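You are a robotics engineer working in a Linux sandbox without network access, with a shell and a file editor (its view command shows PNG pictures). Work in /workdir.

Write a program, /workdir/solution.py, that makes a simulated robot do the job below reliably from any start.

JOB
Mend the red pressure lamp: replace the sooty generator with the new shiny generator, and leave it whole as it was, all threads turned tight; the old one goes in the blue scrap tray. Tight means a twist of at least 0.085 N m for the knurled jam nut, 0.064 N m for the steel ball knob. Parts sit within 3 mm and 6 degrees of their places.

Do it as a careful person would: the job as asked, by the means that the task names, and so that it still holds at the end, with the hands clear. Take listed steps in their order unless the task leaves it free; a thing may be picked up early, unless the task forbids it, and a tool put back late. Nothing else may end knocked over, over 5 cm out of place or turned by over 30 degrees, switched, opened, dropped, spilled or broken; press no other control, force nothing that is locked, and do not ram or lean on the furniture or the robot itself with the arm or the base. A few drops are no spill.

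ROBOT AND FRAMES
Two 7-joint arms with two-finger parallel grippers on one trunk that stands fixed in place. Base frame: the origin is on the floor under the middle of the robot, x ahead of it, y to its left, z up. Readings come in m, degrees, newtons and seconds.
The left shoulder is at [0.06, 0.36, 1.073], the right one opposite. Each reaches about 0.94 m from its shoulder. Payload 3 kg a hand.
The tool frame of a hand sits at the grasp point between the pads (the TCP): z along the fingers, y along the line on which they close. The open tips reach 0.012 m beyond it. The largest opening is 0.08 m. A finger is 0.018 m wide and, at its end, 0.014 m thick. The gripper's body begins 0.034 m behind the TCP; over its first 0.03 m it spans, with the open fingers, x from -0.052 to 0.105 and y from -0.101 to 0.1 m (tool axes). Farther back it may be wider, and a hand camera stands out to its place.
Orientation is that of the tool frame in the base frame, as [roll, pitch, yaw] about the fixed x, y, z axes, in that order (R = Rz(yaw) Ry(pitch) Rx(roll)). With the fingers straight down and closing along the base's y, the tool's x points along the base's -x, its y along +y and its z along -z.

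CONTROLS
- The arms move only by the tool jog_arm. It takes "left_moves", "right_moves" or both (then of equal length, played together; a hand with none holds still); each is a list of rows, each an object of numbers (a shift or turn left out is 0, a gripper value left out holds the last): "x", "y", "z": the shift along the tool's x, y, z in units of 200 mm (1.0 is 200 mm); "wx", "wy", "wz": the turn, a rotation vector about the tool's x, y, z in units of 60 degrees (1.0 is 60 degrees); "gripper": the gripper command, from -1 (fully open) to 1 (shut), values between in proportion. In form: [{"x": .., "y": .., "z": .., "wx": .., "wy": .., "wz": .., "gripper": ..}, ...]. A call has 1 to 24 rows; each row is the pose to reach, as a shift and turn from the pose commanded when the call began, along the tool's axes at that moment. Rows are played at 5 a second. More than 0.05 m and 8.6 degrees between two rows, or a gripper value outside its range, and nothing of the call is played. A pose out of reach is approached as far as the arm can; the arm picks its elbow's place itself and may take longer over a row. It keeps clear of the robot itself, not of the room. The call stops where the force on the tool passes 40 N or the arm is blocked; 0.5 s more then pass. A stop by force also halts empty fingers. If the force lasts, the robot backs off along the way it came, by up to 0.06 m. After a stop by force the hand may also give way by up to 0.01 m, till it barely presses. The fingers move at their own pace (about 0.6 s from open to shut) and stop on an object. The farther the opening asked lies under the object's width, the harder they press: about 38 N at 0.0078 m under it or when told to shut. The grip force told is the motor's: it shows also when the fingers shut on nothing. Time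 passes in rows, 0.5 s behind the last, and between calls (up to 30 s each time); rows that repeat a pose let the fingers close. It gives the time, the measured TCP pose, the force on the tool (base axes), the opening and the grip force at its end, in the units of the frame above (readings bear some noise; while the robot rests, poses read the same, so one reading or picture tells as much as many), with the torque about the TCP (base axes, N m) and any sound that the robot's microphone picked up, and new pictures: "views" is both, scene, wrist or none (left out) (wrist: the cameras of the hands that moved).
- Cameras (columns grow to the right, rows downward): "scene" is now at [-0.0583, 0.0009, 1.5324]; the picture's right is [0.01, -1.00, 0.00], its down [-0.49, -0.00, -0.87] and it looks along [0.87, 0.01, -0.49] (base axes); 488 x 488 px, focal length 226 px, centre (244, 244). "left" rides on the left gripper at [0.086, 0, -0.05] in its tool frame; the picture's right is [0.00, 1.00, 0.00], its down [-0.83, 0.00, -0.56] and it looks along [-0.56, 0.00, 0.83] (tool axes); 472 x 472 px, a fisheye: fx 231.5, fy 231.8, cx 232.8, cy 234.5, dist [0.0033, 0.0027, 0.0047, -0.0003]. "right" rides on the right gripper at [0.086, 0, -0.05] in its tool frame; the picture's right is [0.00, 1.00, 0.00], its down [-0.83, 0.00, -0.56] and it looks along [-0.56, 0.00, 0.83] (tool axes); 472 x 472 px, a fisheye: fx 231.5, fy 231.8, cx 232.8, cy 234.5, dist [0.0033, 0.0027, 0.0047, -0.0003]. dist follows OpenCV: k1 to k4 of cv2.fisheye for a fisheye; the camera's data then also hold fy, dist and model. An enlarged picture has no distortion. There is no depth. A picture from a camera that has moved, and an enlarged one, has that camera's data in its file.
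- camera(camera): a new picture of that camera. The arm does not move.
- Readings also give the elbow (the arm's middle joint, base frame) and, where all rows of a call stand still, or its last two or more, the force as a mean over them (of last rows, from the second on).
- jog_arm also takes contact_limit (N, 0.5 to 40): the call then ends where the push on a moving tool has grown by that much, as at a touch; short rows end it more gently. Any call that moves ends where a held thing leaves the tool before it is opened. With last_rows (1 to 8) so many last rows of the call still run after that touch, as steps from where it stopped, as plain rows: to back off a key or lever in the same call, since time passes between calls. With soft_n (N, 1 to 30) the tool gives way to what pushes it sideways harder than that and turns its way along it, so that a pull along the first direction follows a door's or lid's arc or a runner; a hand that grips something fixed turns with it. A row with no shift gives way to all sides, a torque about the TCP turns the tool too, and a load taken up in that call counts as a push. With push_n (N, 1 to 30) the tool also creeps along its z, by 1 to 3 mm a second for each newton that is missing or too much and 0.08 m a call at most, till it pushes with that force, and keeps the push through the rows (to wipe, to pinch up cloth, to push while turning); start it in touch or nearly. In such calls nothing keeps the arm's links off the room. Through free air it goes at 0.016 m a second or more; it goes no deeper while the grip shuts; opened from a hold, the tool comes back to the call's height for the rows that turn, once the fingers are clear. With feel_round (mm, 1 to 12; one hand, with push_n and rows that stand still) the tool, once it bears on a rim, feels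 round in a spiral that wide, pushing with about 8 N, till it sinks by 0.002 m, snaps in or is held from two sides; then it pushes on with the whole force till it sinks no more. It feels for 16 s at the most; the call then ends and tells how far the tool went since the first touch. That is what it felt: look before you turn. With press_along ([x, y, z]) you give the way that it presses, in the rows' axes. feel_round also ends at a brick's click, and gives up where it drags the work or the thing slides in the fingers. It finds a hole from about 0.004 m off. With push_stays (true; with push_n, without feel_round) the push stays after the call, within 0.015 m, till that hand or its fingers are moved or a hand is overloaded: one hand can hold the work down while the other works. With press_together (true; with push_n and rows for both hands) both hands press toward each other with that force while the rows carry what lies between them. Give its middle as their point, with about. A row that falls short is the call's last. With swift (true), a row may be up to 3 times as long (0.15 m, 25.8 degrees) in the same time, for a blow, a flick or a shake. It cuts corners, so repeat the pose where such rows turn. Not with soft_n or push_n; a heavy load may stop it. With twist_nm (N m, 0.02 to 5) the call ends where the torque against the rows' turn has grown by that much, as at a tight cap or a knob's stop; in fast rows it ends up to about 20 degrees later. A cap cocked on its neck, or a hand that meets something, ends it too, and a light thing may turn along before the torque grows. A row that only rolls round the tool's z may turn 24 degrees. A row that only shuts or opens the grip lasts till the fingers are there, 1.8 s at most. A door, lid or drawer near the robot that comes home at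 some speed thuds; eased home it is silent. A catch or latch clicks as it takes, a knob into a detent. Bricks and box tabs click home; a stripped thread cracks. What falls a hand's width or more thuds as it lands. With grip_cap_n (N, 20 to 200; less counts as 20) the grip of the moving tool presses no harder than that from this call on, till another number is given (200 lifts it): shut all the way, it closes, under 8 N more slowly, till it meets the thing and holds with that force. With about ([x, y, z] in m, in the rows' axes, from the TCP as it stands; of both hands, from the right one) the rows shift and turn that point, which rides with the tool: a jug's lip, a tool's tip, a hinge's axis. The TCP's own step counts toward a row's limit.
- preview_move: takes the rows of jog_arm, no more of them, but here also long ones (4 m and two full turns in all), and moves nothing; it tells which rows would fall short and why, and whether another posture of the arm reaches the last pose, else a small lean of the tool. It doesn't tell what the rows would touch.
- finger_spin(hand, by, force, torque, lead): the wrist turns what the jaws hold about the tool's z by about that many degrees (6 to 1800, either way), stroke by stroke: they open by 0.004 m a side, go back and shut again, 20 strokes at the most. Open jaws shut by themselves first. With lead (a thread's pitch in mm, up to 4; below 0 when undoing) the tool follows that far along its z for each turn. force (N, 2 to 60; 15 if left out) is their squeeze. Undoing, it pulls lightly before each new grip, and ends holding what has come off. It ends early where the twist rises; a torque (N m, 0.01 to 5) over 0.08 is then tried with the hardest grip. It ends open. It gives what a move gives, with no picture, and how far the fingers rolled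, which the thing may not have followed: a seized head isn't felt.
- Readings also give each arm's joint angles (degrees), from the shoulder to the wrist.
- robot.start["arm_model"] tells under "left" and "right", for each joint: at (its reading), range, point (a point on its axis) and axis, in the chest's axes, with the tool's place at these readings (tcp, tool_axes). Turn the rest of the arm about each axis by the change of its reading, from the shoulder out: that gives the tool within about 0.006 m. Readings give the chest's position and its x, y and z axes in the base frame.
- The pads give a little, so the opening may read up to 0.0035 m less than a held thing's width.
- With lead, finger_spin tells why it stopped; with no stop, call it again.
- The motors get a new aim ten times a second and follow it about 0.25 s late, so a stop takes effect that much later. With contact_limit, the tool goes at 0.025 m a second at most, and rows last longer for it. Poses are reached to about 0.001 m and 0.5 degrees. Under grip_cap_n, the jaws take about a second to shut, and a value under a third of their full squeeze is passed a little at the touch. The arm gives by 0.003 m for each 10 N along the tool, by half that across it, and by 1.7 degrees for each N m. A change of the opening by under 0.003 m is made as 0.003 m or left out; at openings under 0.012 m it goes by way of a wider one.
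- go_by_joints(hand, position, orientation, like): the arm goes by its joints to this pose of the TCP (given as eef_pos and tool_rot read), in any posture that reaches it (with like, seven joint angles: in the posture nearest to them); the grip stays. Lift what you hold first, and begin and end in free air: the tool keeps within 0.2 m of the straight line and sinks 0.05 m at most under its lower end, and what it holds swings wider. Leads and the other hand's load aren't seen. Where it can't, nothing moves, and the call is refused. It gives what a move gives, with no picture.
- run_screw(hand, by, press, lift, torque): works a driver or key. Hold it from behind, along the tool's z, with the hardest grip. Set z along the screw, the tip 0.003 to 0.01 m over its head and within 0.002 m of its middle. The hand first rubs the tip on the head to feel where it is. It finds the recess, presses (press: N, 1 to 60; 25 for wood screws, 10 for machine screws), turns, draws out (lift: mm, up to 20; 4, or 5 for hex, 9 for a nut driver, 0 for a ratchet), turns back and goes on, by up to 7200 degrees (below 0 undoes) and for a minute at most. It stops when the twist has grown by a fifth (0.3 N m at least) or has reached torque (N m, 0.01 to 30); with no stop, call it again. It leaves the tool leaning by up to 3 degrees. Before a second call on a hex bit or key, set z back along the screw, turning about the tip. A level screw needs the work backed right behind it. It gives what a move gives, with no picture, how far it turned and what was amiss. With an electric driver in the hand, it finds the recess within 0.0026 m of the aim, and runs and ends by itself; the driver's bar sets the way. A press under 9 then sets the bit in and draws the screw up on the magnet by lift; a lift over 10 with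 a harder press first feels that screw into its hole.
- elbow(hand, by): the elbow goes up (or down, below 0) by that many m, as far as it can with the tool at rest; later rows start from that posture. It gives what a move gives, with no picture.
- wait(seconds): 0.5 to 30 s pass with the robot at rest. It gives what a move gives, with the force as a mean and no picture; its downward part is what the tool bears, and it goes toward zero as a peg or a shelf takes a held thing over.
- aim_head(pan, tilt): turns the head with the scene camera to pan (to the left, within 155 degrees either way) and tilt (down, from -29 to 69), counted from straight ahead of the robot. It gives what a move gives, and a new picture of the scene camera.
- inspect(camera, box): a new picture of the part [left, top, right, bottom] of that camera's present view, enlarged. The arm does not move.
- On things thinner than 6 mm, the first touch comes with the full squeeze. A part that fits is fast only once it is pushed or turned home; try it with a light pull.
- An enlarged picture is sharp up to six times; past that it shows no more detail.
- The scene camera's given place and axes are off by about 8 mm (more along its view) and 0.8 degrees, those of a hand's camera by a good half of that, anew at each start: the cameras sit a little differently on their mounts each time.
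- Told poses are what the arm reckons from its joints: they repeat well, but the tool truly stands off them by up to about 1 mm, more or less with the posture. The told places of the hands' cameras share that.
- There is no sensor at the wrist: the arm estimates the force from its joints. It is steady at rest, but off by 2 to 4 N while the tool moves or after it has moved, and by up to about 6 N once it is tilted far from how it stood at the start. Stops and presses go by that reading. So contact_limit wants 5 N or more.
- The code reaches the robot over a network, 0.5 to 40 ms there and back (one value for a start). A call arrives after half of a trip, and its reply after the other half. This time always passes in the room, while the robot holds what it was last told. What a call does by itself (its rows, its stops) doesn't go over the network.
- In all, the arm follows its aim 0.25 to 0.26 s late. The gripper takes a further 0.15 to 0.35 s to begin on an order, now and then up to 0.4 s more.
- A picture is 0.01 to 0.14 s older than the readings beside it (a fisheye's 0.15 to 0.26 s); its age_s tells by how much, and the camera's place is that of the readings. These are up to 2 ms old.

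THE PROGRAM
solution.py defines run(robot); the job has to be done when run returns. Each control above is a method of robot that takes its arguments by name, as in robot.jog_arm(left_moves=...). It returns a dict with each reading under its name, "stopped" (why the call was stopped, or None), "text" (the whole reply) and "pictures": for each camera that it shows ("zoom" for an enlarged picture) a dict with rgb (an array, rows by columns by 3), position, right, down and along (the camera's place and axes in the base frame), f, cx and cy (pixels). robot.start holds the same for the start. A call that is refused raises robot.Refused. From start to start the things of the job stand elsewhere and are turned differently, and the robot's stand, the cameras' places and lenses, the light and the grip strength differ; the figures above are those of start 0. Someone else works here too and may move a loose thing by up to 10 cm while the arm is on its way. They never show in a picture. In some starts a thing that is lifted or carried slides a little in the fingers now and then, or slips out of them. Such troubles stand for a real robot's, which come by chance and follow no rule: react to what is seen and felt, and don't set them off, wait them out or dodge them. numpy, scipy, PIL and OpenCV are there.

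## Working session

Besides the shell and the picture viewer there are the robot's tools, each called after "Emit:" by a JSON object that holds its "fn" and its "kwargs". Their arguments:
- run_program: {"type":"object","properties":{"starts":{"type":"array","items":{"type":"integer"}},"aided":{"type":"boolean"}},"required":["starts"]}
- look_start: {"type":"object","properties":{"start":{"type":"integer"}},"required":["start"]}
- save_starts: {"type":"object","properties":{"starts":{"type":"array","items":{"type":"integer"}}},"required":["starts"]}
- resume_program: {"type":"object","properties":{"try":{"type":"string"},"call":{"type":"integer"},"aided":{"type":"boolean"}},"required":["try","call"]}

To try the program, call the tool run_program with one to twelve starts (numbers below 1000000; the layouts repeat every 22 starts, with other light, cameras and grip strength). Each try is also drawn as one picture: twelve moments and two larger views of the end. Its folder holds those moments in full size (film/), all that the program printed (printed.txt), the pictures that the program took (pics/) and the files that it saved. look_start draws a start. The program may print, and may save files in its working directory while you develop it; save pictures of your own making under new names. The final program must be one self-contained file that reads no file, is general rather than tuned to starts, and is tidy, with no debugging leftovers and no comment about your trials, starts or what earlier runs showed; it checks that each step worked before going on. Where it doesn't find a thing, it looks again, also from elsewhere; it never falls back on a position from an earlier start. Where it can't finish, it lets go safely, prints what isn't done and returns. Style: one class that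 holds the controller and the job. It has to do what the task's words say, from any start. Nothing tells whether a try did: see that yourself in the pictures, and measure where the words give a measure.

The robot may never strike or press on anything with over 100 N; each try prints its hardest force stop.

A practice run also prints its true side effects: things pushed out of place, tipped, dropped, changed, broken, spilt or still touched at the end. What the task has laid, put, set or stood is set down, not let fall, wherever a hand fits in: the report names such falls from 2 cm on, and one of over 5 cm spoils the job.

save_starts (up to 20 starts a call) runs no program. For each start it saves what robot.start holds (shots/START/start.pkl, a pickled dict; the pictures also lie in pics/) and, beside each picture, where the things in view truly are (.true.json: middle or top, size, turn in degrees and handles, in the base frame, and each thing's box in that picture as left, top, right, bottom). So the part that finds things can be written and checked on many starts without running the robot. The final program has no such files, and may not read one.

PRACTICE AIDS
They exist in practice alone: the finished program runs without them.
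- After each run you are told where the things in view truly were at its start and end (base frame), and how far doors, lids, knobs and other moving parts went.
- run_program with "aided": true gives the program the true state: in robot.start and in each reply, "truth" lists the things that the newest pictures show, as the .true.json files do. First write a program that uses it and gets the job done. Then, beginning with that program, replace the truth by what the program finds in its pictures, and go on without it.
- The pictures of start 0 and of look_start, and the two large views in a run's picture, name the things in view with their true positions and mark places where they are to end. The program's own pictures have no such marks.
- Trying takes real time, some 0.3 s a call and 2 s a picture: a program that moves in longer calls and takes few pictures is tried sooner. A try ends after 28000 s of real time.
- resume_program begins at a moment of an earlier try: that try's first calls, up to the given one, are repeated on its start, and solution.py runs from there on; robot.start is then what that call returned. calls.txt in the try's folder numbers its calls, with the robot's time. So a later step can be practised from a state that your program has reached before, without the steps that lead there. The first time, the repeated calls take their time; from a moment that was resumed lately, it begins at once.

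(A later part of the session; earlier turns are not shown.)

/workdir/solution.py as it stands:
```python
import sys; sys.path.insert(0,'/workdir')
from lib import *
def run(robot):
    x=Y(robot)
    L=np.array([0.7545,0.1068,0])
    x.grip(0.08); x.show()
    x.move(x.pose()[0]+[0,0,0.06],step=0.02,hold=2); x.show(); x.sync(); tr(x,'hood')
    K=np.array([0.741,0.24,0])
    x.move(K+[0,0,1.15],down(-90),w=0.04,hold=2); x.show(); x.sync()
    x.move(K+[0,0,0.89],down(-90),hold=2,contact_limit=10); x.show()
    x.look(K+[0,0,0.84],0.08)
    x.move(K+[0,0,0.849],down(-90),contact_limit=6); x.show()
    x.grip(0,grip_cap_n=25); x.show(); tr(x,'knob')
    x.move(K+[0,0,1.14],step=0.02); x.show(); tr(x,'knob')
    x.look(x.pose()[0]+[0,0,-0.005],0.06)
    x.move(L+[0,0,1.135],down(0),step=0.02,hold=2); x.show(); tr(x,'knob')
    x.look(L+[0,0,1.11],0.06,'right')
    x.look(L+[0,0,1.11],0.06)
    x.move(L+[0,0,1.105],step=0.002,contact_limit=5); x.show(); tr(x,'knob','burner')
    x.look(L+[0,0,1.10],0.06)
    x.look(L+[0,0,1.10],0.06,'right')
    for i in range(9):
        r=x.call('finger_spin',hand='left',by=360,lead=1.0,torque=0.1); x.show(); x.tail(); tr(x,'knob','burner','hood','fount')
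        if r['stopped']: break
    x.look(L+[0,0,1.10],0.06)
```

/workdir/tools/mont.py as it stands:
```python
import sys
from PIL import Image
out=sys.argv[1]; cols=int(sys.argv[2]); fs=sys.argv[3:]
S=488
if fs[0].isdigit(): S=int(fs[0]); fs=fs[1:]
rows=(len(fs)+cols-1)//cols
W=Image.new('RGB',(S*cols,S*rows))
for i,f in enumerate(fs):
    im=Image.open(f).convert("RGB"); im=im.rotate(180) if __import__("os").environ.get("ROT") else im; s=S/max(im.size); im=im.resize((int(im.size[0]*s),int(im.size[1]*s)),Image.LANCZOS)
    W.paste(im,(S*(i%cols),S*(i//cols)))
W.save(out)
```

View /tmp/a.png

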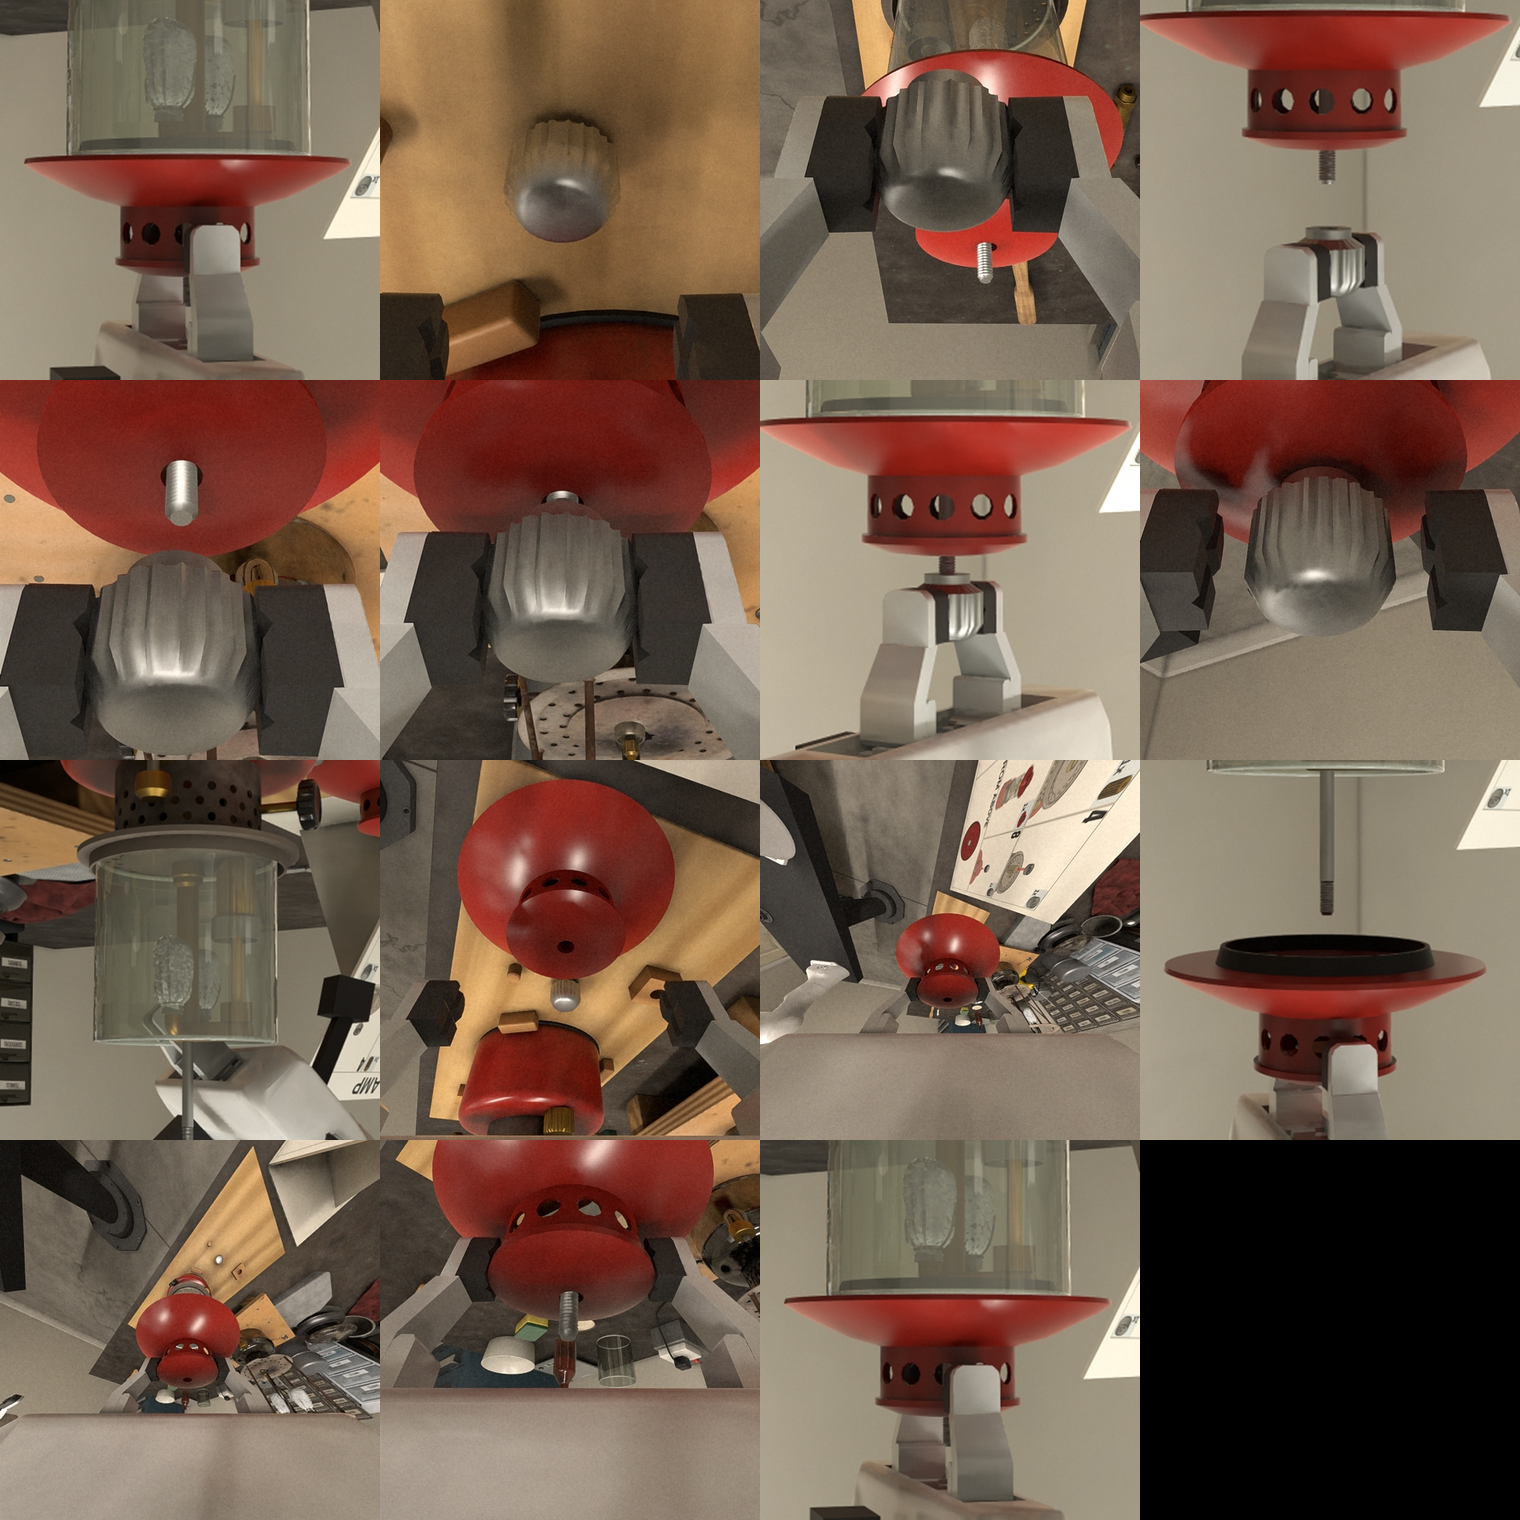

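```bash
cd /workdir; for n in 014 015 016 021 022 023 024 025 026 027 028 029 030 031; do echo "#### $n"; tail -n +3 runs/${n}_start2/solution.py; done
```

```text
#### 014
def run(robot):
    x=X(robot)
    L=np.array([0.755,0.1105,0])
    B=L+[0.054,0.16,0]
    x.move(B+[-0.08,0,1.13],down(0)); x.show()
    x.move(L+[0,0,1.125],down(0),g=0.5); x.show()
    x.move(L+[0,0,1.076],down(0),contact_limit=6); x.show()
    x.grip(0.0,grip_cap_n=200); x.show()
    x.truth('burner')
    x.look(L+[0,0,1.08],0.08,'right')
    x.look(L+[0,0,1.06],0.1,'left')
    x.move(L+[0,0,1.076+0.025],step=0.003); x.show()
    x.truth('burner','sooty','fount')
    x.look(L+[0,0,0.965],0.07,'right')
    x.look(L+[-0.027,0,1.04],0.07,'right')
    x.look(L+[0,0,1.0],0.15,'left')
#### 015
def run(robot):
    x=X(robot)
    L=np.array([0.755,0.1105,0])
    P=L+[-0.014,-0.037,0]
    u=np.array([np.cos(np.radians(40)),np.sin(np.radians(40)),0])
    x.move(P-0.08*u+[0,0,0.985],down(40,60),h='right',g=1); x.show('','right')
    x.move(P+[0,0,0.97],down(40,60),h='right',contact_limit=6); x.show('','right'); x.tail()
    x.look(L+[0,0,0.97],0.15,'left')
    x.move(P+[0,0,0.95],down(40,60),h='right',contact_limit=5,step=0.002); x.show('','right')
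    p=x.pose('right')[0]
    for i in range(3):
        x.move(p-[0,0,0.001*(i+1)],down(40,60),h='right',hold=2); x.show('','right')
    x.look(L+[0,0,0.97],0.2,'scene')
    x.truth('burner','fount',r=x.call('camera',camera='left'))
    for i in range(12):
        x.move(L+[0,0.0005,1.0766+0.001*(i+1)],hold=2); x.show(); print('      right',x.last['right_ft_force'],x.last['right_eef_pos']); x.tail()
        x.truth('burner','fount',r=x.call('camera',camera='left'))
        if abs(x.last['left_ft_force'][2])>30: break
#### 016
def run(robot):
    x=X(robot)
    L=np.array([0.755,0.1105,0])
    P=L+[-0.014,-0.037,0]
    u=np.array([np.cos(np.radians(40)),np.sin(np.radians(40)),0])
    x.move(L+[0,0.0005,1.102],step=0.005); x.show()
    x.move(P+[0,0,0.975],h='right'); 
    x.move(P-0.06*u+[0,0,0.985],h='right')
    x.move([0.70,-0.02,1.03],down(75,50),h='right',g=-1); x.show('','right')
    x.look(L+[0,0,0.965],0.06,'right')
    x.look(L+[-0.015,0,1.04],0.09,'right')
    x.look(L+[0,0,1.0],0.12,'left')
    B=L+[0.055,0.16,0]
    x.move(L+[0.03,0.03,1.102],step=0.02); x.show()
    x.move(B+[0,0,1.08],step=0.02); x.show()
    x.move(B+[0,0,0.985],contact_limit=6); x.show()
    x.look(B+[0,0,0.85],0.07,'left')
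    x.move(B+[0,0,0.96],contact_limit=5,step=0.002); x.show()
    x.truth('burner',r=x.call('camera',camera='left'))
    x.grip(0.02); x.show()
    x.truth('burner',r=x.call('camera',camera='left'))
    x.move(B+[0,0,1.03],step=0.02); x.show()
    x.truth('burner',r=x.call('camera',camera='left'))
    x.look(B+[0,0,0.92],0.14,'left')
    x.move(L+[0,0,1.08],down(0)); x.show()
    x.look(L+[-0.01,0,0.97],0.09,'left')
    x.move(L+[0.04,0,1.06],down(0)); x.show()
    x.look(L+[-0.01,0,0.97],0.09,'left')
    x.look(L+[-0.015,0,0.99],0.1,'right')
#### 021
def run(robot):
    x=Y(robot)
    L=np.array([0.7545,0.1105,0]); G=L+[-0.027,0,0]
    C=L+[0.028,0,0]
    x.move(L+[-0.088,0.06,1.07])
    x.move(C+[0,0,1.07],down(0)); x.show()
    x.move(C+[0,0,0.975]); x.show()
    x.move(C+[0,0,0.96],contact_limit=5,step=0.002); x.show()
    x.grip(0.036)
    x.truth('cup','fount',r=x.call('camera',camera='left'))
    x.move(C+[0,0,1.06]); x.show()
    x.move(G+[-0.03,0,1.08],down(-100)); x.show()
    x.move(G+[-0.03,0,1.08],up(30,10)); x.show()
    x.move(G+[-0.02,-0.01,1.04],up(30,45),w=0.034); x.show()
    x.look(G+[0,0,0.98],0.1,'left')
    x.move(G+[0,0,1.0]); x.show()
    x.move(G+[0,0,0.970],contact_limit=6); x.show()
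    x.look(G+[0,0,0.98],0.06,'left')
    for yaw in (65,30,-10,30,65,-10,65,-10):
        x.move(R=up(yaw,45),ang=6); x.show(str(yaw))
    x.truth('nut','cup','fount',r=x.call('camera',camera='left'))
#### 022
def run(robot):
    x=Y(robot)
    L=np.array([0.7545,0.1105,0]); G=np.array([0.7278,0.1106,0])
    x.move(G+[0,0,0.970],up(-10,45)); 
    for i in range(26):
        x.grip(0,grip_cap_n=20); 
        if i<3: x.show('grip')
        x.move(R=up(65,45),ang=7); x.show('turn %d'%i)
        r=x.call('camera',camera='left')
        print('     ',[(t['name'][:8],t['centre'],t['yaw'],t.get('tilt'),t['foot_top_z']) for t in r['truth'] if t['name'] in('knurled jam nut','red lamp fount','sooty generator')])
        x.grip(0.031)
        x.move(R=up(-10,45),ang=8.5)
#### 023
def tr(x,cam='left'):
    r=x.call('camera',camera=cam)
    print('     ',[(t['name'][:8],t['centre'],t['yaw'],t.get('tilt'),t['foot_top_z']) for t in r['truth'] if t['name'] in('knurled jam nut','red lamp fount','sooty generator')])
def run(robot):
    x=Y(robot)
    L=np.array([0.7545,0.1122,0]); G=np.array([0.7277,0.1111,0])
    x.move(G+[0,0,0.977],up(20,45)); 
    x.grip(0,grip_cap_n=30); x.show()
    x.look(G+[0,0,0.98],0.05,'left')
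    x.move(G+[0,0,0.985],step=0.002); x.show(); tr(x)
    x.move(G+[0,0,1.065],step=0.01); x.show(); tr(x)
    x.look(G+[0,0,1.07],0.05,'left')
    N=L+[0,0.03,0]
    x.move(N+[-0.03,0.0,1.065]); x.show()
    x.look(G+[0,0,0.955],0.04,'left')
    x.move([0.68,-0.02,1.02],down(70,55),h='right',g=-1); x.show('','right')
    x.look(G+[0,0,0.96],0.04,'right')
    x.look(N+[-0.03,0,1.055],0.06,'right')
    tr(x)
#### 024
def run(robot):
    x=Y(robot)
    L=np.array([0.7545,0.1125,0]); G=np.array([0.7277,0.1111,0])
    N=L+[-0.003,0.03,0]
    x.move(N+[0,0,1.065],up(0,45)); x.show()
    x.move(N+[0,0,0.98]); x.show()
    x.move(N+[0,0,0.96],contact_limit=5,step=0.002); x.show()
    x.grip(0.03); tr(x,'nut','fount','generator')
    x.move(N+[0,0,1.06]); 
    x.move(L+[-0.08,0.10,1.12]); x.show(); tr(x,'nut','fount','generator')
    u=np.array([np.cos(np.radians(40)),np.sin(np.radians(40)),0])
    x.move(G-0.04*u+[0,0,1.01],down(40,75),h='right',w=0.03); x.show('','right')
    x.look(G+[0,0,0.99],0.1,'right')
    x.move(G+[0,0,1.0],h='right'); x.show('','right')
    x.grip(0,h='right',grip_cap_n=30); x.show('','right')
    x.look(G+[0,0,0.99],0.1,'right')
    for z in (1.002,1.004,1.006,1.010,1.02):
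        x.move(G+[0,0,z],h='right',step=0.002); x.show('','right'); tr(x,'fount','generator',cam='right')
    x.move(G-0.04*u+[0,0,1.04],h='right')
    x.look(G+[0,0,0.958],0.03,'right')
    x.look(G-0.04*u+[0,0,0.995],0.04,'right')
    x.move(G+[-0.025,0,1.07],up(0,45)); x.show()
    x.look(G+[0,0,0.958],0.03,'left')
#### 025
def run(robot):
    x=Y(robot)
    L=np.array([0.7545,0.1125,0]); G=np.array([0.7277,0.1111,0]); B=np.array([0.755,0.11,0])
    N=B+[-0.09,0.11,0]
    x.move(N+[0,0,1.065],up(0,45)); x.show()
    x.move(N+[0,0,0.90],contact_limit=8); x.show()
    x.move(N+[0,0,0.866],contact_limit=8); x.show()
    x.move(N+[0,0,0.85],contact_limit=5,step=0.002); x.show()
    x.grip(0.03); tr(x,'nut','fount','generator')
    x.move(N+[0,0,0.92]); 
    x.look(N+[0,0,0.85],0.06)
    x.move(N+[-0.04,0.04,1.15]); x.show(); tr(x,'nut','fount','generator')
    u=np.array([np.cos(np.radians(60)),np.sin(np.radians(60)),0])
    x.move(G-0.04*u+[0,0,1.02],down(60,60),h='right',w=0.03); x.show('','right')
    x.move(G+[0,0,1.0],h='right'); x.show('','right')
    x.grip(0,h='right',grip_cap_n=30); x.show('','right')
    x.move(G+[0,0,1.025],h='right',step=0.005); x.show('','right')
    T=np.array([0.761,-0.067,0])
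    x.move(T+[0,0,1.04],h='right'); x.show('','right')
    x.move(T+[0,0,1.04],down(60,0),h='right'); x.show('','right')
    x.move(T+[0,0,1.04],down(-30,0),h='right'); x.show('','right')
    x.move(T+[0,0,1.04],up(60,0),h='right'); x.show('','right')
    x.move(T+[0,0,1.0],up(60,30),h='right'); x.show('','right')
    x.look(T+[0,0,0.85],0.2,'right')
    x.look(T+[0,0,0.9],0.3,'left')
    tr(x,'generator','tray',cam='right')
#### 026
def run(robot):
    x=Y(robot)
    L=np.array([0.7545,0.1125,0]); G=np.array([0.7275,0.1111,0]); B=np.array([0.755,0.11,0])
    T=np.array([0.761,-0.067-0.014,0])
    x.move(T+[0,0,0.96],up(90,15),h='right'); x.show('','right')
    x.move(T+[0,0,0.87],h='right',contact_limit=8); x.show('','right')
    x.move(T+[0,0,0.845],h='right',contact_limit=5,step=0.002); x.show('','right')
    tr(x,'generator','tray',cam='right')
    x.grip(0.02,h='right'); tr(x,'generator','tray',cam='right')
    x.move(T+[0,0,1.0],h='right')
    x.move([0.62,-0.15,1.1],down(0,0),h='right',g=-1); x.show('','right')
    x.move([0.55,-0.25,1.1],down(60,50),h='right',g=-1); x.show('','right')
    tr(x,'generator','tray',cam='right')
    S=B+[-0.06,-0.135,0]
    x.move(L+[-0.05,0,1.12],up(60,0)); x.show()
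    x.move(L+[-0.05,0,1.12],down(-60,0)); x.show()
    x.move(S+[0,0,1.04],down(90,0)); x.show()
    x.look(S+[0,0,0.88],0.1)
    x.move(S+[0,0,0.93],w=0.024); x.show()
    x.look(S+[0,0,0.88],0.1)
    x.move(S+[0,0,0.897],contact_limit=6); x.show()
    x.grip(0,grip_cap_n=30); x.show()
    x.look(S+[0,0,0.88],0.1)
    x.move(S+[0,0,0.92],step=0.005); x.show(); tr(x,'generator')
    x.move(S+[0,0,1.04]); x.show(); tr(x,'generator')
    x.move(G+[0,0,1.03],down(0)); x.show(); tr(x,'generator')
    x.look(G+[0,0,0.97],0.05)
    x.move(G+[0,0,1.005],contact_limit=5,step=0.002); x.show(); tr(x,'generator','fount')
    x.look(G+[0,0,0.97],0.05)
    x.grip(0.02); tr(x,'generator','fount')
    x.move(G+[0,0,1.08]); x.show(); tr(x,'generator','fount')
#### 027
def run(robot):
    x=Y(robot)
    L=np.array([0.7545,0.1125,0]); G=np.array([0.7275,0.1111,0]); B=np.array([0.755,0.11,0])
    N=np.array([0.6649,0.2194,0])
    x.move(N+[0,0,1.1],down(-100)); x.show()
    x.move(N+[0,0,1.06],up(0,45),w=0.034); x.show()
    x.move(N+[0,0,0.90]); x.show()
    x.move(N+[0,0,0.856],contact_limit=8); x.show()
    x.grip(0,grip_cap_n=30); x.show()
    x.move(N+[0,0,1.07]); x.show(); tr(x,'nut')
    x.move(G+[0,0,1.07],up(65,45)); x.show(); tr(x,'nut','shiny')
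    x.look(G+[0,0,1.05],0.06)
    x.move(G+[0,0,0.99],contact_limit=5); x.show(); tr(x,'nut','shiny')
    x.move(G+[0,0,0.972],contact_limit=5,step=0.002); x.show(); tr(x,'nut','shiny','fount')
    z=x.pose()[0][2]
    for i in range(6):
        if i: x.grip(0,grip_cap_n=20)
        z-=0.00026
        x.move(G+[0,0,z-0.0007],up(-10,45),ang=7); x.show('turn %d'%i); tr(x,'nut','shiny','fount')
        x.grip(0.031)
        x.move(G+[0,0,z],up(65,45),ang=8.5)
#### 028
def run(robot):
    x=Y(robot)
    G=np.array([0.7275,0.1105,0])
    z=0.9735
    x.move(G+[0,0,z],up(65,45))
    for i in range(14):
        x.grip(0,grip_cap_n=20)
        z-=0.00026
        r=x.move(G+[0,0,z],up(-10,45),ang=5,twist_nm=0.12); x.show('turn %d'%i); tr(x,'nut','fount')
        if r['stopped']: print(r['stopped'], 'yaw',Rot.from_matrix(x.pose()[1]@up(0,45).T).as_rotvec(degrees=True)[2].round(1))
        x.grip(0.031)
        x.move(G+[0,0,z],up(65,45),ang=8.5)
#### 029
def run(robot):
    x=Y(robot)
    G=np.array([0.7265,0.1085,0])
    z=0.970
    x.move(G+[0,0,z],up(65,45))
    for i in range(5):
        x.grip(0,grip_cap_n=20)
        for a in ((-10,) if i<2 else (50,35,20,5,-10)):
            r=x.move(G+[0,0,z],up(a,45),ang=5); x.show('turn %d %d'%(i,a)); tr(x,'nut','fount')
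        x.grip(0.031); x.show('open'); tr(x,'nut','fount')
        x.move(G+[0,0,z],up(65,45),ang=8.5)
#### 030
def yaw(x): return Rot.from_matrix(x.pose()[1]@up(0,45).T).as_rotvec(degrees=True)[2].round(1)
def run(robot):
    x=Y(robot)
    G=np.array([0.7265,0.1087,0])
    z=0.970
    x.move(G+[0,0,z],up(65,45))
    x.grip(0,grip_cap_n=200); x.show('grip')
    x.move(G+[0,0,z-0.003]); x.show('press'); tr(x,'nut','fount')
    for i in range(4):
        a=yaw(x)
        if a<0: break
        r=x.move(G+[0,0,z-0.003],up(max(a-60,-10),45),ang=3,twist_nm=0.25); 
        if r['stopped']: x.sync()
        x.show('turn %d yaw %.1f'%(i,yaw(x))); tr(x,'nut','fount')
    x.grip(0.031); x.show('open'); tr(x,'nut','fount')
#### 031
def run(robot):
    x=Y(robot)
    G=np.array([0.729,0.1118,0]); L=np.array([0.7553,0.1061,0]); C=np.array([0.780,0.1002,0])
    p=x.pose()[0]
    x.move(p+[0,0,0.11]); x.move(R=up(60,0)); x.move(R=down(-60)); x.move(C+[0,0,1.08],down(-12),w=0.038); x.show()
    x.move(C+[0,0,1.0]); x.look(C+[0,0,0.96],0.05)
    x.move(C+[0,0,0.9677],contact_limit=6); x.show()
    x.grip(0,grip_cap_n=20); x.show(); tr(x,'cup','fount','shiny')
    x.move(C+[0,0,1.06]); x.move(G+[0,0,1.06]); x.show(); tr(x,'cup','fount','shiny')
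    x.look(G+[0,0,1.04],0.06)
    x.move(G+[0,0,1.01],contact_limit=5); x.show()
    x.move(G+[0,0,0.997],contact_limit=5,step=0.002); x.show()
    x.grip(0.036); tr(x,'cup','fount','shiny')
    x.move(G+[0,0,1.08],w=0.024)
    B=np.array([0.8106,0.2699,0])
    x.move(B+[0,0,1.06],down(0)); x.move(B+[0,0,1.01]); x.look(B+[0,0,0.93],0.12)
    x.move(B+[0,0,0.9666],contact_limit=6); x.show()
    x.grip(0,grip_cap_n=200); x.show(); tr(x,'burner')
    x.move(B+[0,0,1.09],step=0.02); tr(x,'burner')
    x.move(L+[0.03,0.03,1.105],down(-13),step=0.02); x.move(L+[0,0,1.105]); x.show(); tr(x,'burner','fount','shiny')
    x.look(L+[-0.01,0,1.0],0.1)
    x.move(L+[0,0,1.07],contact_limit=6,step=0.002); x.show(); tr(x,'burner','fount','shiny')
    for i in range(7):
        x.move(x.cmd['left'][0]-[0,0,0.0015]); x.show(); tr(x,'burner','fount')
```

```bash
cd /workdir; cut -c1-250 runs/030_start2/printed.txt | head -40; cut -c1-220 runs/015_start2/printed.txt | head -30;  cut -c1-220 runs/016_start2/printed.txt | head -20
```

```text
2 grip t 894.9 [0.7268 0.1088 0.9705] err [0.3 0.1 0.5] [ 0.2  0.2 -0. ] F [-0.3, -1.5, 2.8] M [0.08, 0.09, 0.12] op 0.0197 39.7 q [32, 39, -2, 82, -46, 73, -64]  []
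3 press t 895.6 [0.7268 0.1088 0.9705] err [0.3 0.1 3.5] [0.2 0.1 0. ] F [-0.5, -0.3, 7.7] M [0.1, 0.14, 0.13] op 0.0197 39.1 q [32, 39, -2, 82, -46, 73, -64]  []
      [('knurled jam ', [0.727, 0.109, 0.963], 138.0, 0, [0.948, 0.978]), ('red lamp fou', [0.753, 0.108, 0.896], -92.0, 0, [0.834, 0.958])]
5 turn 0 yaw 19.9 t 900.0 [0.7269 0.1089 0.9703] err [0. 0. 0.] [0. 0. 0.] F [2.1, -2.4, 0.8] M [0.07, -0.23, 0.02] op 0.0197 38.6 q [24, 26, -2, 106, -69, 30, -81] stopped in row 18 (left hand): the torque grew by the amount asked; th []
      [('knurled jam ', [0.727, 0.109, 0.963], 92.0, 0, [0.948, 0.978]), ('red lamp fou', [0.754, 0.107, 0.896], -95.0, 0, [0.834, 0.958])]
7 turn 1 yaw 14.4 t 901.3 [0.7271 0.1101 0.9703] err [0. 0. 0.] [0. 0. 0.] F [0.1, 0.7, 0.7] M [-0.03, -0.08, -0.25] op 0.0197 39.5 q [23, 25, -2, 107, -71, 25, -83] stopped in row 3 (left hand): the torque grew by the amount asked; the []
      [('knurled jam ', [0.728, 0.11, 0.963], 87.0, 0, [0.948, 0.978]), ('red lamp fou', [0.754, 0.106, 0.896], -99.0, 0, [0.834, 0.958])]
9 turn 2 yaw 13.6 t 902.2 [0.7276 0.1113 0.9704] err [0. 0. 0.] [0. 0. 0.] F [1.7, 4.4, 0.6] M [-0.03, 0.05, -0.11] op 0.0197 39.0 q [23, 25, -2, 107, -72, 24, -84] stopped in row 2 (left hand): the torque grew by the amount asked; the []
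      [('knurled jam ', [0.728, 0.111, 0.963], 86.0, 0, [0.948, 0.978]), ('red lamp fou', [0.754, 0.107, 0.896], -101.0, 0, [0.834, 0.958])]
11 turn 3 yaw 12.4 t 903.0 [0.7281 0.1114 0.9704] err [0. 0. 0.] [0. 0. 0.] F [4.4, 1.2, 0.4] M [-0.07, 0.31, 0.0] op 0.0197 39.0 q [22, 25, -2, 107, -72, 23, -84] stopped in row 2 (left hand): the torque grew by the amount asked; the []
      [('knurled jam ', [0.729, 0.112, 0.963], 85.0, 0, [0.948, 0.978]), ('red lamp fou', [0.755, 0.106, 0.896], -102.0, 0, [0.834, 0.958])]
13 open t 904.0 [0.728  0.1113 0.9703] err [-0.1 -0.1 -0.1] [0.1 0.  0.1] F [1.3, 1.9, -0.1] M [-0.04, 0.06, -0.02] op 0.0305 0.1 q [22, 25, -2, 107, -72, 23, -84]  []
      [('knurled jam ', [0.729, 0.112, 0.963], 85.0, 0, [0.948, 0.978]), ('red lamp fou', [0.755, 0.106, 0.896], -102.0, 0, [0.834, 0.958])]
1  t 323.8 [0.6795, 0.0226, 0.9848] [-179.6, 59.9, -139.7] F [0.9, -1.5, -0.9] M [0.35, -0.01, 0.12] op 0.0 26.9 stop: None
2  t 327.6 [0.7411, 0.0732, 0.9709] [179.3, 60.2, -140.6] F [1.5, -0.9, -1.3] M [0.04, -0.03, -0.01] op 0.0 27.4 stop: None
right joints allow a turn about the tool's z of: [300.0, -140.0]
5  t 329.6 [0.7418, 0.0732, 0.9622] [179.4, 60.2, -140.5] F [-0.2, -2.0, -0.3] M [0.41, -0.06, 0.05] op 0.0 26.9 stop: stopped in row 7 (right hand): the force on the tool changed by as much as was asked; the commanded p
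6  t 330.6 [0.7417, 0.0734, 0.9623] [-179.5, 59.9, -139.5] F [-0.8, -1.3, 2.9] M [0.28, -0.02, 0.04] op 0.0 26.8 stop: None
7  t 331.8 [0.7417, 0.0735, 0.9622] [-179.5, 60.0, -139.5] F [-0.9, -1.3, 6.3] M [0.3, -0.04, 0.04] op 0.0 27.2 stop: None
SHORT [0.7418 0.0732 0.9592]
8  t 332.9 [0.7414, 0.0728, 0.9622] [179.6, 60.3, -140.4] F [-0.2, -0.1, 10.4] M [0.34, 0.06, 0.01] op 0.0 26.8 stop: None
right joints allow a turn about the tool's z of: [300.0, -140.0]
[59.0, 47.0, -30.1, 83.3, 124.6, 15.6, -107.7]
8  t 332.9 [0.7414, 0.0728, 0.9622] [179.6, 60.3, -140.4] F [-0.2, -0.1, 10.4] M [0.34, 0.06, 0.01] op 0.0 26.8 stop: None
   truth tarnished burner [0.741, 0.111, 1.024] [0.075, 0.046, 0.158] -89.0 0 [0.945, 1.103]
   truth red lamp fount [0.754, 0.111, 0.896] [0.14, 0.141, 0.124] -89.0 0 [0.834, 0.958]
12  t 334.0 [0.755, 0.1112, 1.0765] [-180.0, 0.1, 180.0] F [-1.9, 0.2, -2.5] M [0.13, -0.32, -0.05] op 0.0054 38.9 stop: None
      right [-0.3, -0.1, 10.5] [0.7414, 0.0728, 0.9622]
left joints allow a turn about the tool's z of: [240.0, -100.0]
   truth tarnished burner [0.741, 0.111, 1.024] [0.075, 0.046, 0.158] -89.0 0 [0.945, 1.103]
   truth red lamp fount [0.754, 0.111, 0.896] [0.14, 0.141, 0.124] -89.0 0 [0.834, 0.958]
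14  t 335.1 [0.755, 0.1112, 1.0765] [-180.0, 0.1, 180.0] F [-2.5, 0.1, -8.0] M [0.14, -0.32, -0.05] op 0.0054 39.1 stop: None
      right [-0.2, 0.0, 10.7] [0.7415, 0.0728, 0.9622]
left joints allow a turn about the tool's z of: [240.0, -100.0]
   truth tarnished burner [0.742, 0.111, 1.024] [0.075, 0.046, 0.158] -89.0 0 [0.945, 1.103]
   truth red lamp fount [0.754, 0.111, 0.896] [0.14, 0.141, 0.124] -89.0 0 [0.834, 0.958]
SHORT [0.755  0.111  1.0796]
16  t 336.2 [0.7551, 0.1106, 1.0827] [179.9, 0.1, 180.0] F [0.2, -0.6, 0.7] M [0.28, -0.02, 0.0] op 0.0054 39.2 stop: None
left joints allow a turn about the tool's z of: [240.0, -100.0]
heard: pop
[14.1, 37.9, 9.1, 62.1, -5.7, 80.4, 22.2]
16  t 336.2 [0.7551, 0.1106, 1.0827] [179.9, 0.1, 180.0] F [0.2, -0.6, 0.7] M [0.28, -0.02, 0.0] op 0.0054 39.2 stop: None
      right [-0.8, -0.4, 9.8] [0.7414, 0.0728, 0.9622]
1  t 347.3 [0.7544, 0.1104, 1.1017] [180.0, 0.1, 180.0] F [1.5, -0.4, -1.7] M [0.18, -0.04, -0.06] op 0.0054 39.4 stop: None
SHORT [0.741  0.0735 0.975 ]
2  t 348.0 [0.7413, 0.074, 0.9686] [179.5, 59.9, -140.4] F [0.6, 0.7, -1.2] M [0.23, -0.03, -0.05] op 0.0 26.6 stop: None
right joints allow a turn about the tool's z of: [300.0, -140.0]
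[58.8, 46.2, -29.6, 83.4, 121.8, 14.9, -105.4]
4  t 350.4 [0.6996, -0.0198, 1.031] [179.6, 49.8, -105.5] F [-0.7, 2.9, -0.1] M [-0.18, -0.15, -0.28] op 0.0799 0.0 stop: None
11  t 351.6 [0.7853, 0.1406, 1.1029] [180.0, 0.1, 180.0] F [0.6, 2.2, -0.6] M [0.01, -0.03, -0.09] op 0.0054 39.5 stop: None
12  t 353.5 [0.81, 0.2711, 1.0788] [180.0, 0.0, 180.0] F [1.5, 0.3, 1.1] M [0.15, -0.11, 0.17] op 0.0054 38.5 stop: None
13  t 357.8 [0.8103, 0.2705, 0.9858] [180.0, 0.1, 180.0] F [1.6, -0.4, -0.5] M [0.2, 0.08, 0.25] op 0.0054 39.1 stop: None
16  t 360.8 [0.8106, 0.2699, 0.9666] [180.0, 0.1, 180.0] F [-0.3, -0.3, 0.3] M [0.0, -0.1, 0.11] op 0.0054 39.4 stop: stopped in row 13 (left hand): the force on the tool changed by as much as was asked; the commanded po
   truth tarnished burner [0.797, 0.269, 0.914] [0.075, 0.046, 0.158] -89.0 0 [0.835, 0.993]
18  t 361.9 [0.8106, 0.2699, 0.9666] [180.0, 0.1, 180.0] F [-0.1, -0.3, 0.4] M [0.01, -0.11, 0.11] op 0.0205 0.1 stop: None
   truth tarnished burner [0.797, 0.269, 0.914] [0.075, 0.046, 0.158] -89.0 0 [0.835, 0.993]
20  t 363.2 [0.8092, 0.2706, 1.03] [180.0, 0.1, 180.0] F [-0.1, -0.4, 1.2] M [0.14, -0.01, 0.16] op 0.0205 0.1 stop: None
   truth tarnished burner [0.797, 0.269, 0.914] [0.075, 0.046, 0.158] -89.0 0 [0.835, 0.993]
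24  t 364.8 [0.7556, 0.1105, 1.0799] [179.9, 0.2, -179.9] F [-0.2, 0.7, 0.9] M [0.05, -0.3, -0.05] op 0.0205 0.1 stop: None
27  t 365.8 [0.7946, 0.1101, 1.0599] [-180.0, 0.1, 180.0] F [0.8, -0.2, -3.9] M [0.13, 0.05, 0.15] op 0.0205 0.0 stop: None
```

```bash
cd /workdir; python tools/mont.py /tmp/a.png 4 380 runs/016_start2/pics/*zoom.png runs/031_start2/pics/*zoom.png runs/033_start2/pics/*zoom.png; ls runs/016_start2/pics/*zoom.png runs/031_start2/pics/*zoom.png runs/033_start2/pics/*zoom.png; python tools/mont.py /tmp/b.png 4 380 runs/021_start2/pics/*zoom.png runs/023_start2/pics/*zoom.png runs/024_start2/pics/*zoom.png runs/026_start2/pics/*zoom.png; ls runs/021_start2/pics/*zoom.png runs/023_start2/pics/*zoom.png runs/024_start2/pics/*zoom.png runs/026_start2/pics/*zoom.png
```

```text
runs/016_start2/pics/137_zoom.png
runs/016_start2/pics/139_zoom.png
runs/016_start2/pics/141_zoom.png
runs/016_start2/pics/146_zoom.png
runs/016_start2/pics/154_zoom.png
runs/016_start2/pics/158_zoom.png
runs/016_start2/pics/161_zoom.png
runs/016_start2/pics/163_zoom.png
runs/031_start2/pics/603_zoom.png
runs/031_start2/pics/611_zoom.png
runs/031_start2/pics/620_zoom.png
runs/031_start2/pics/630_zoom.png
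runs/033_start2/pics/667_zoom.png
runs/033_start2/pics/675_zoom.png
runs/033_start2/pics/679_zoom.png
runs/033_start2/pics/683_zoom.png
runs/033_start2/pics/687_zoom.png
runs/021_start2/pics/199_zoom.png
runs/021_start2/pics/203_zoom.png
runs/023_start2/pics/358_zoom.png
runs/023_start2/pics/364_zoom.png
runs/023_start2/pics/367_zoom.png
runs/023_start2/pics/370_zoom.png
runs/023_start2/pics/372_zoom.png
runs/024_start2/pics/386_zoom.png
runs/024_start2/pics/390_zoom.png
runs/024_start2/pics/403_zoom.png
runs/024_start2/pics/405_zoom.png
runs/024_start2/pics/408_zoom.png
runs/026_start2/pics/418_zoom.png
runs/026_start2/pics/421_zoom.png
runs/026_start2/pics/425_zoom.png
runs/026_start2/pics/433_zoom.png
runs/026_start2/pics/438_zoom.png
```

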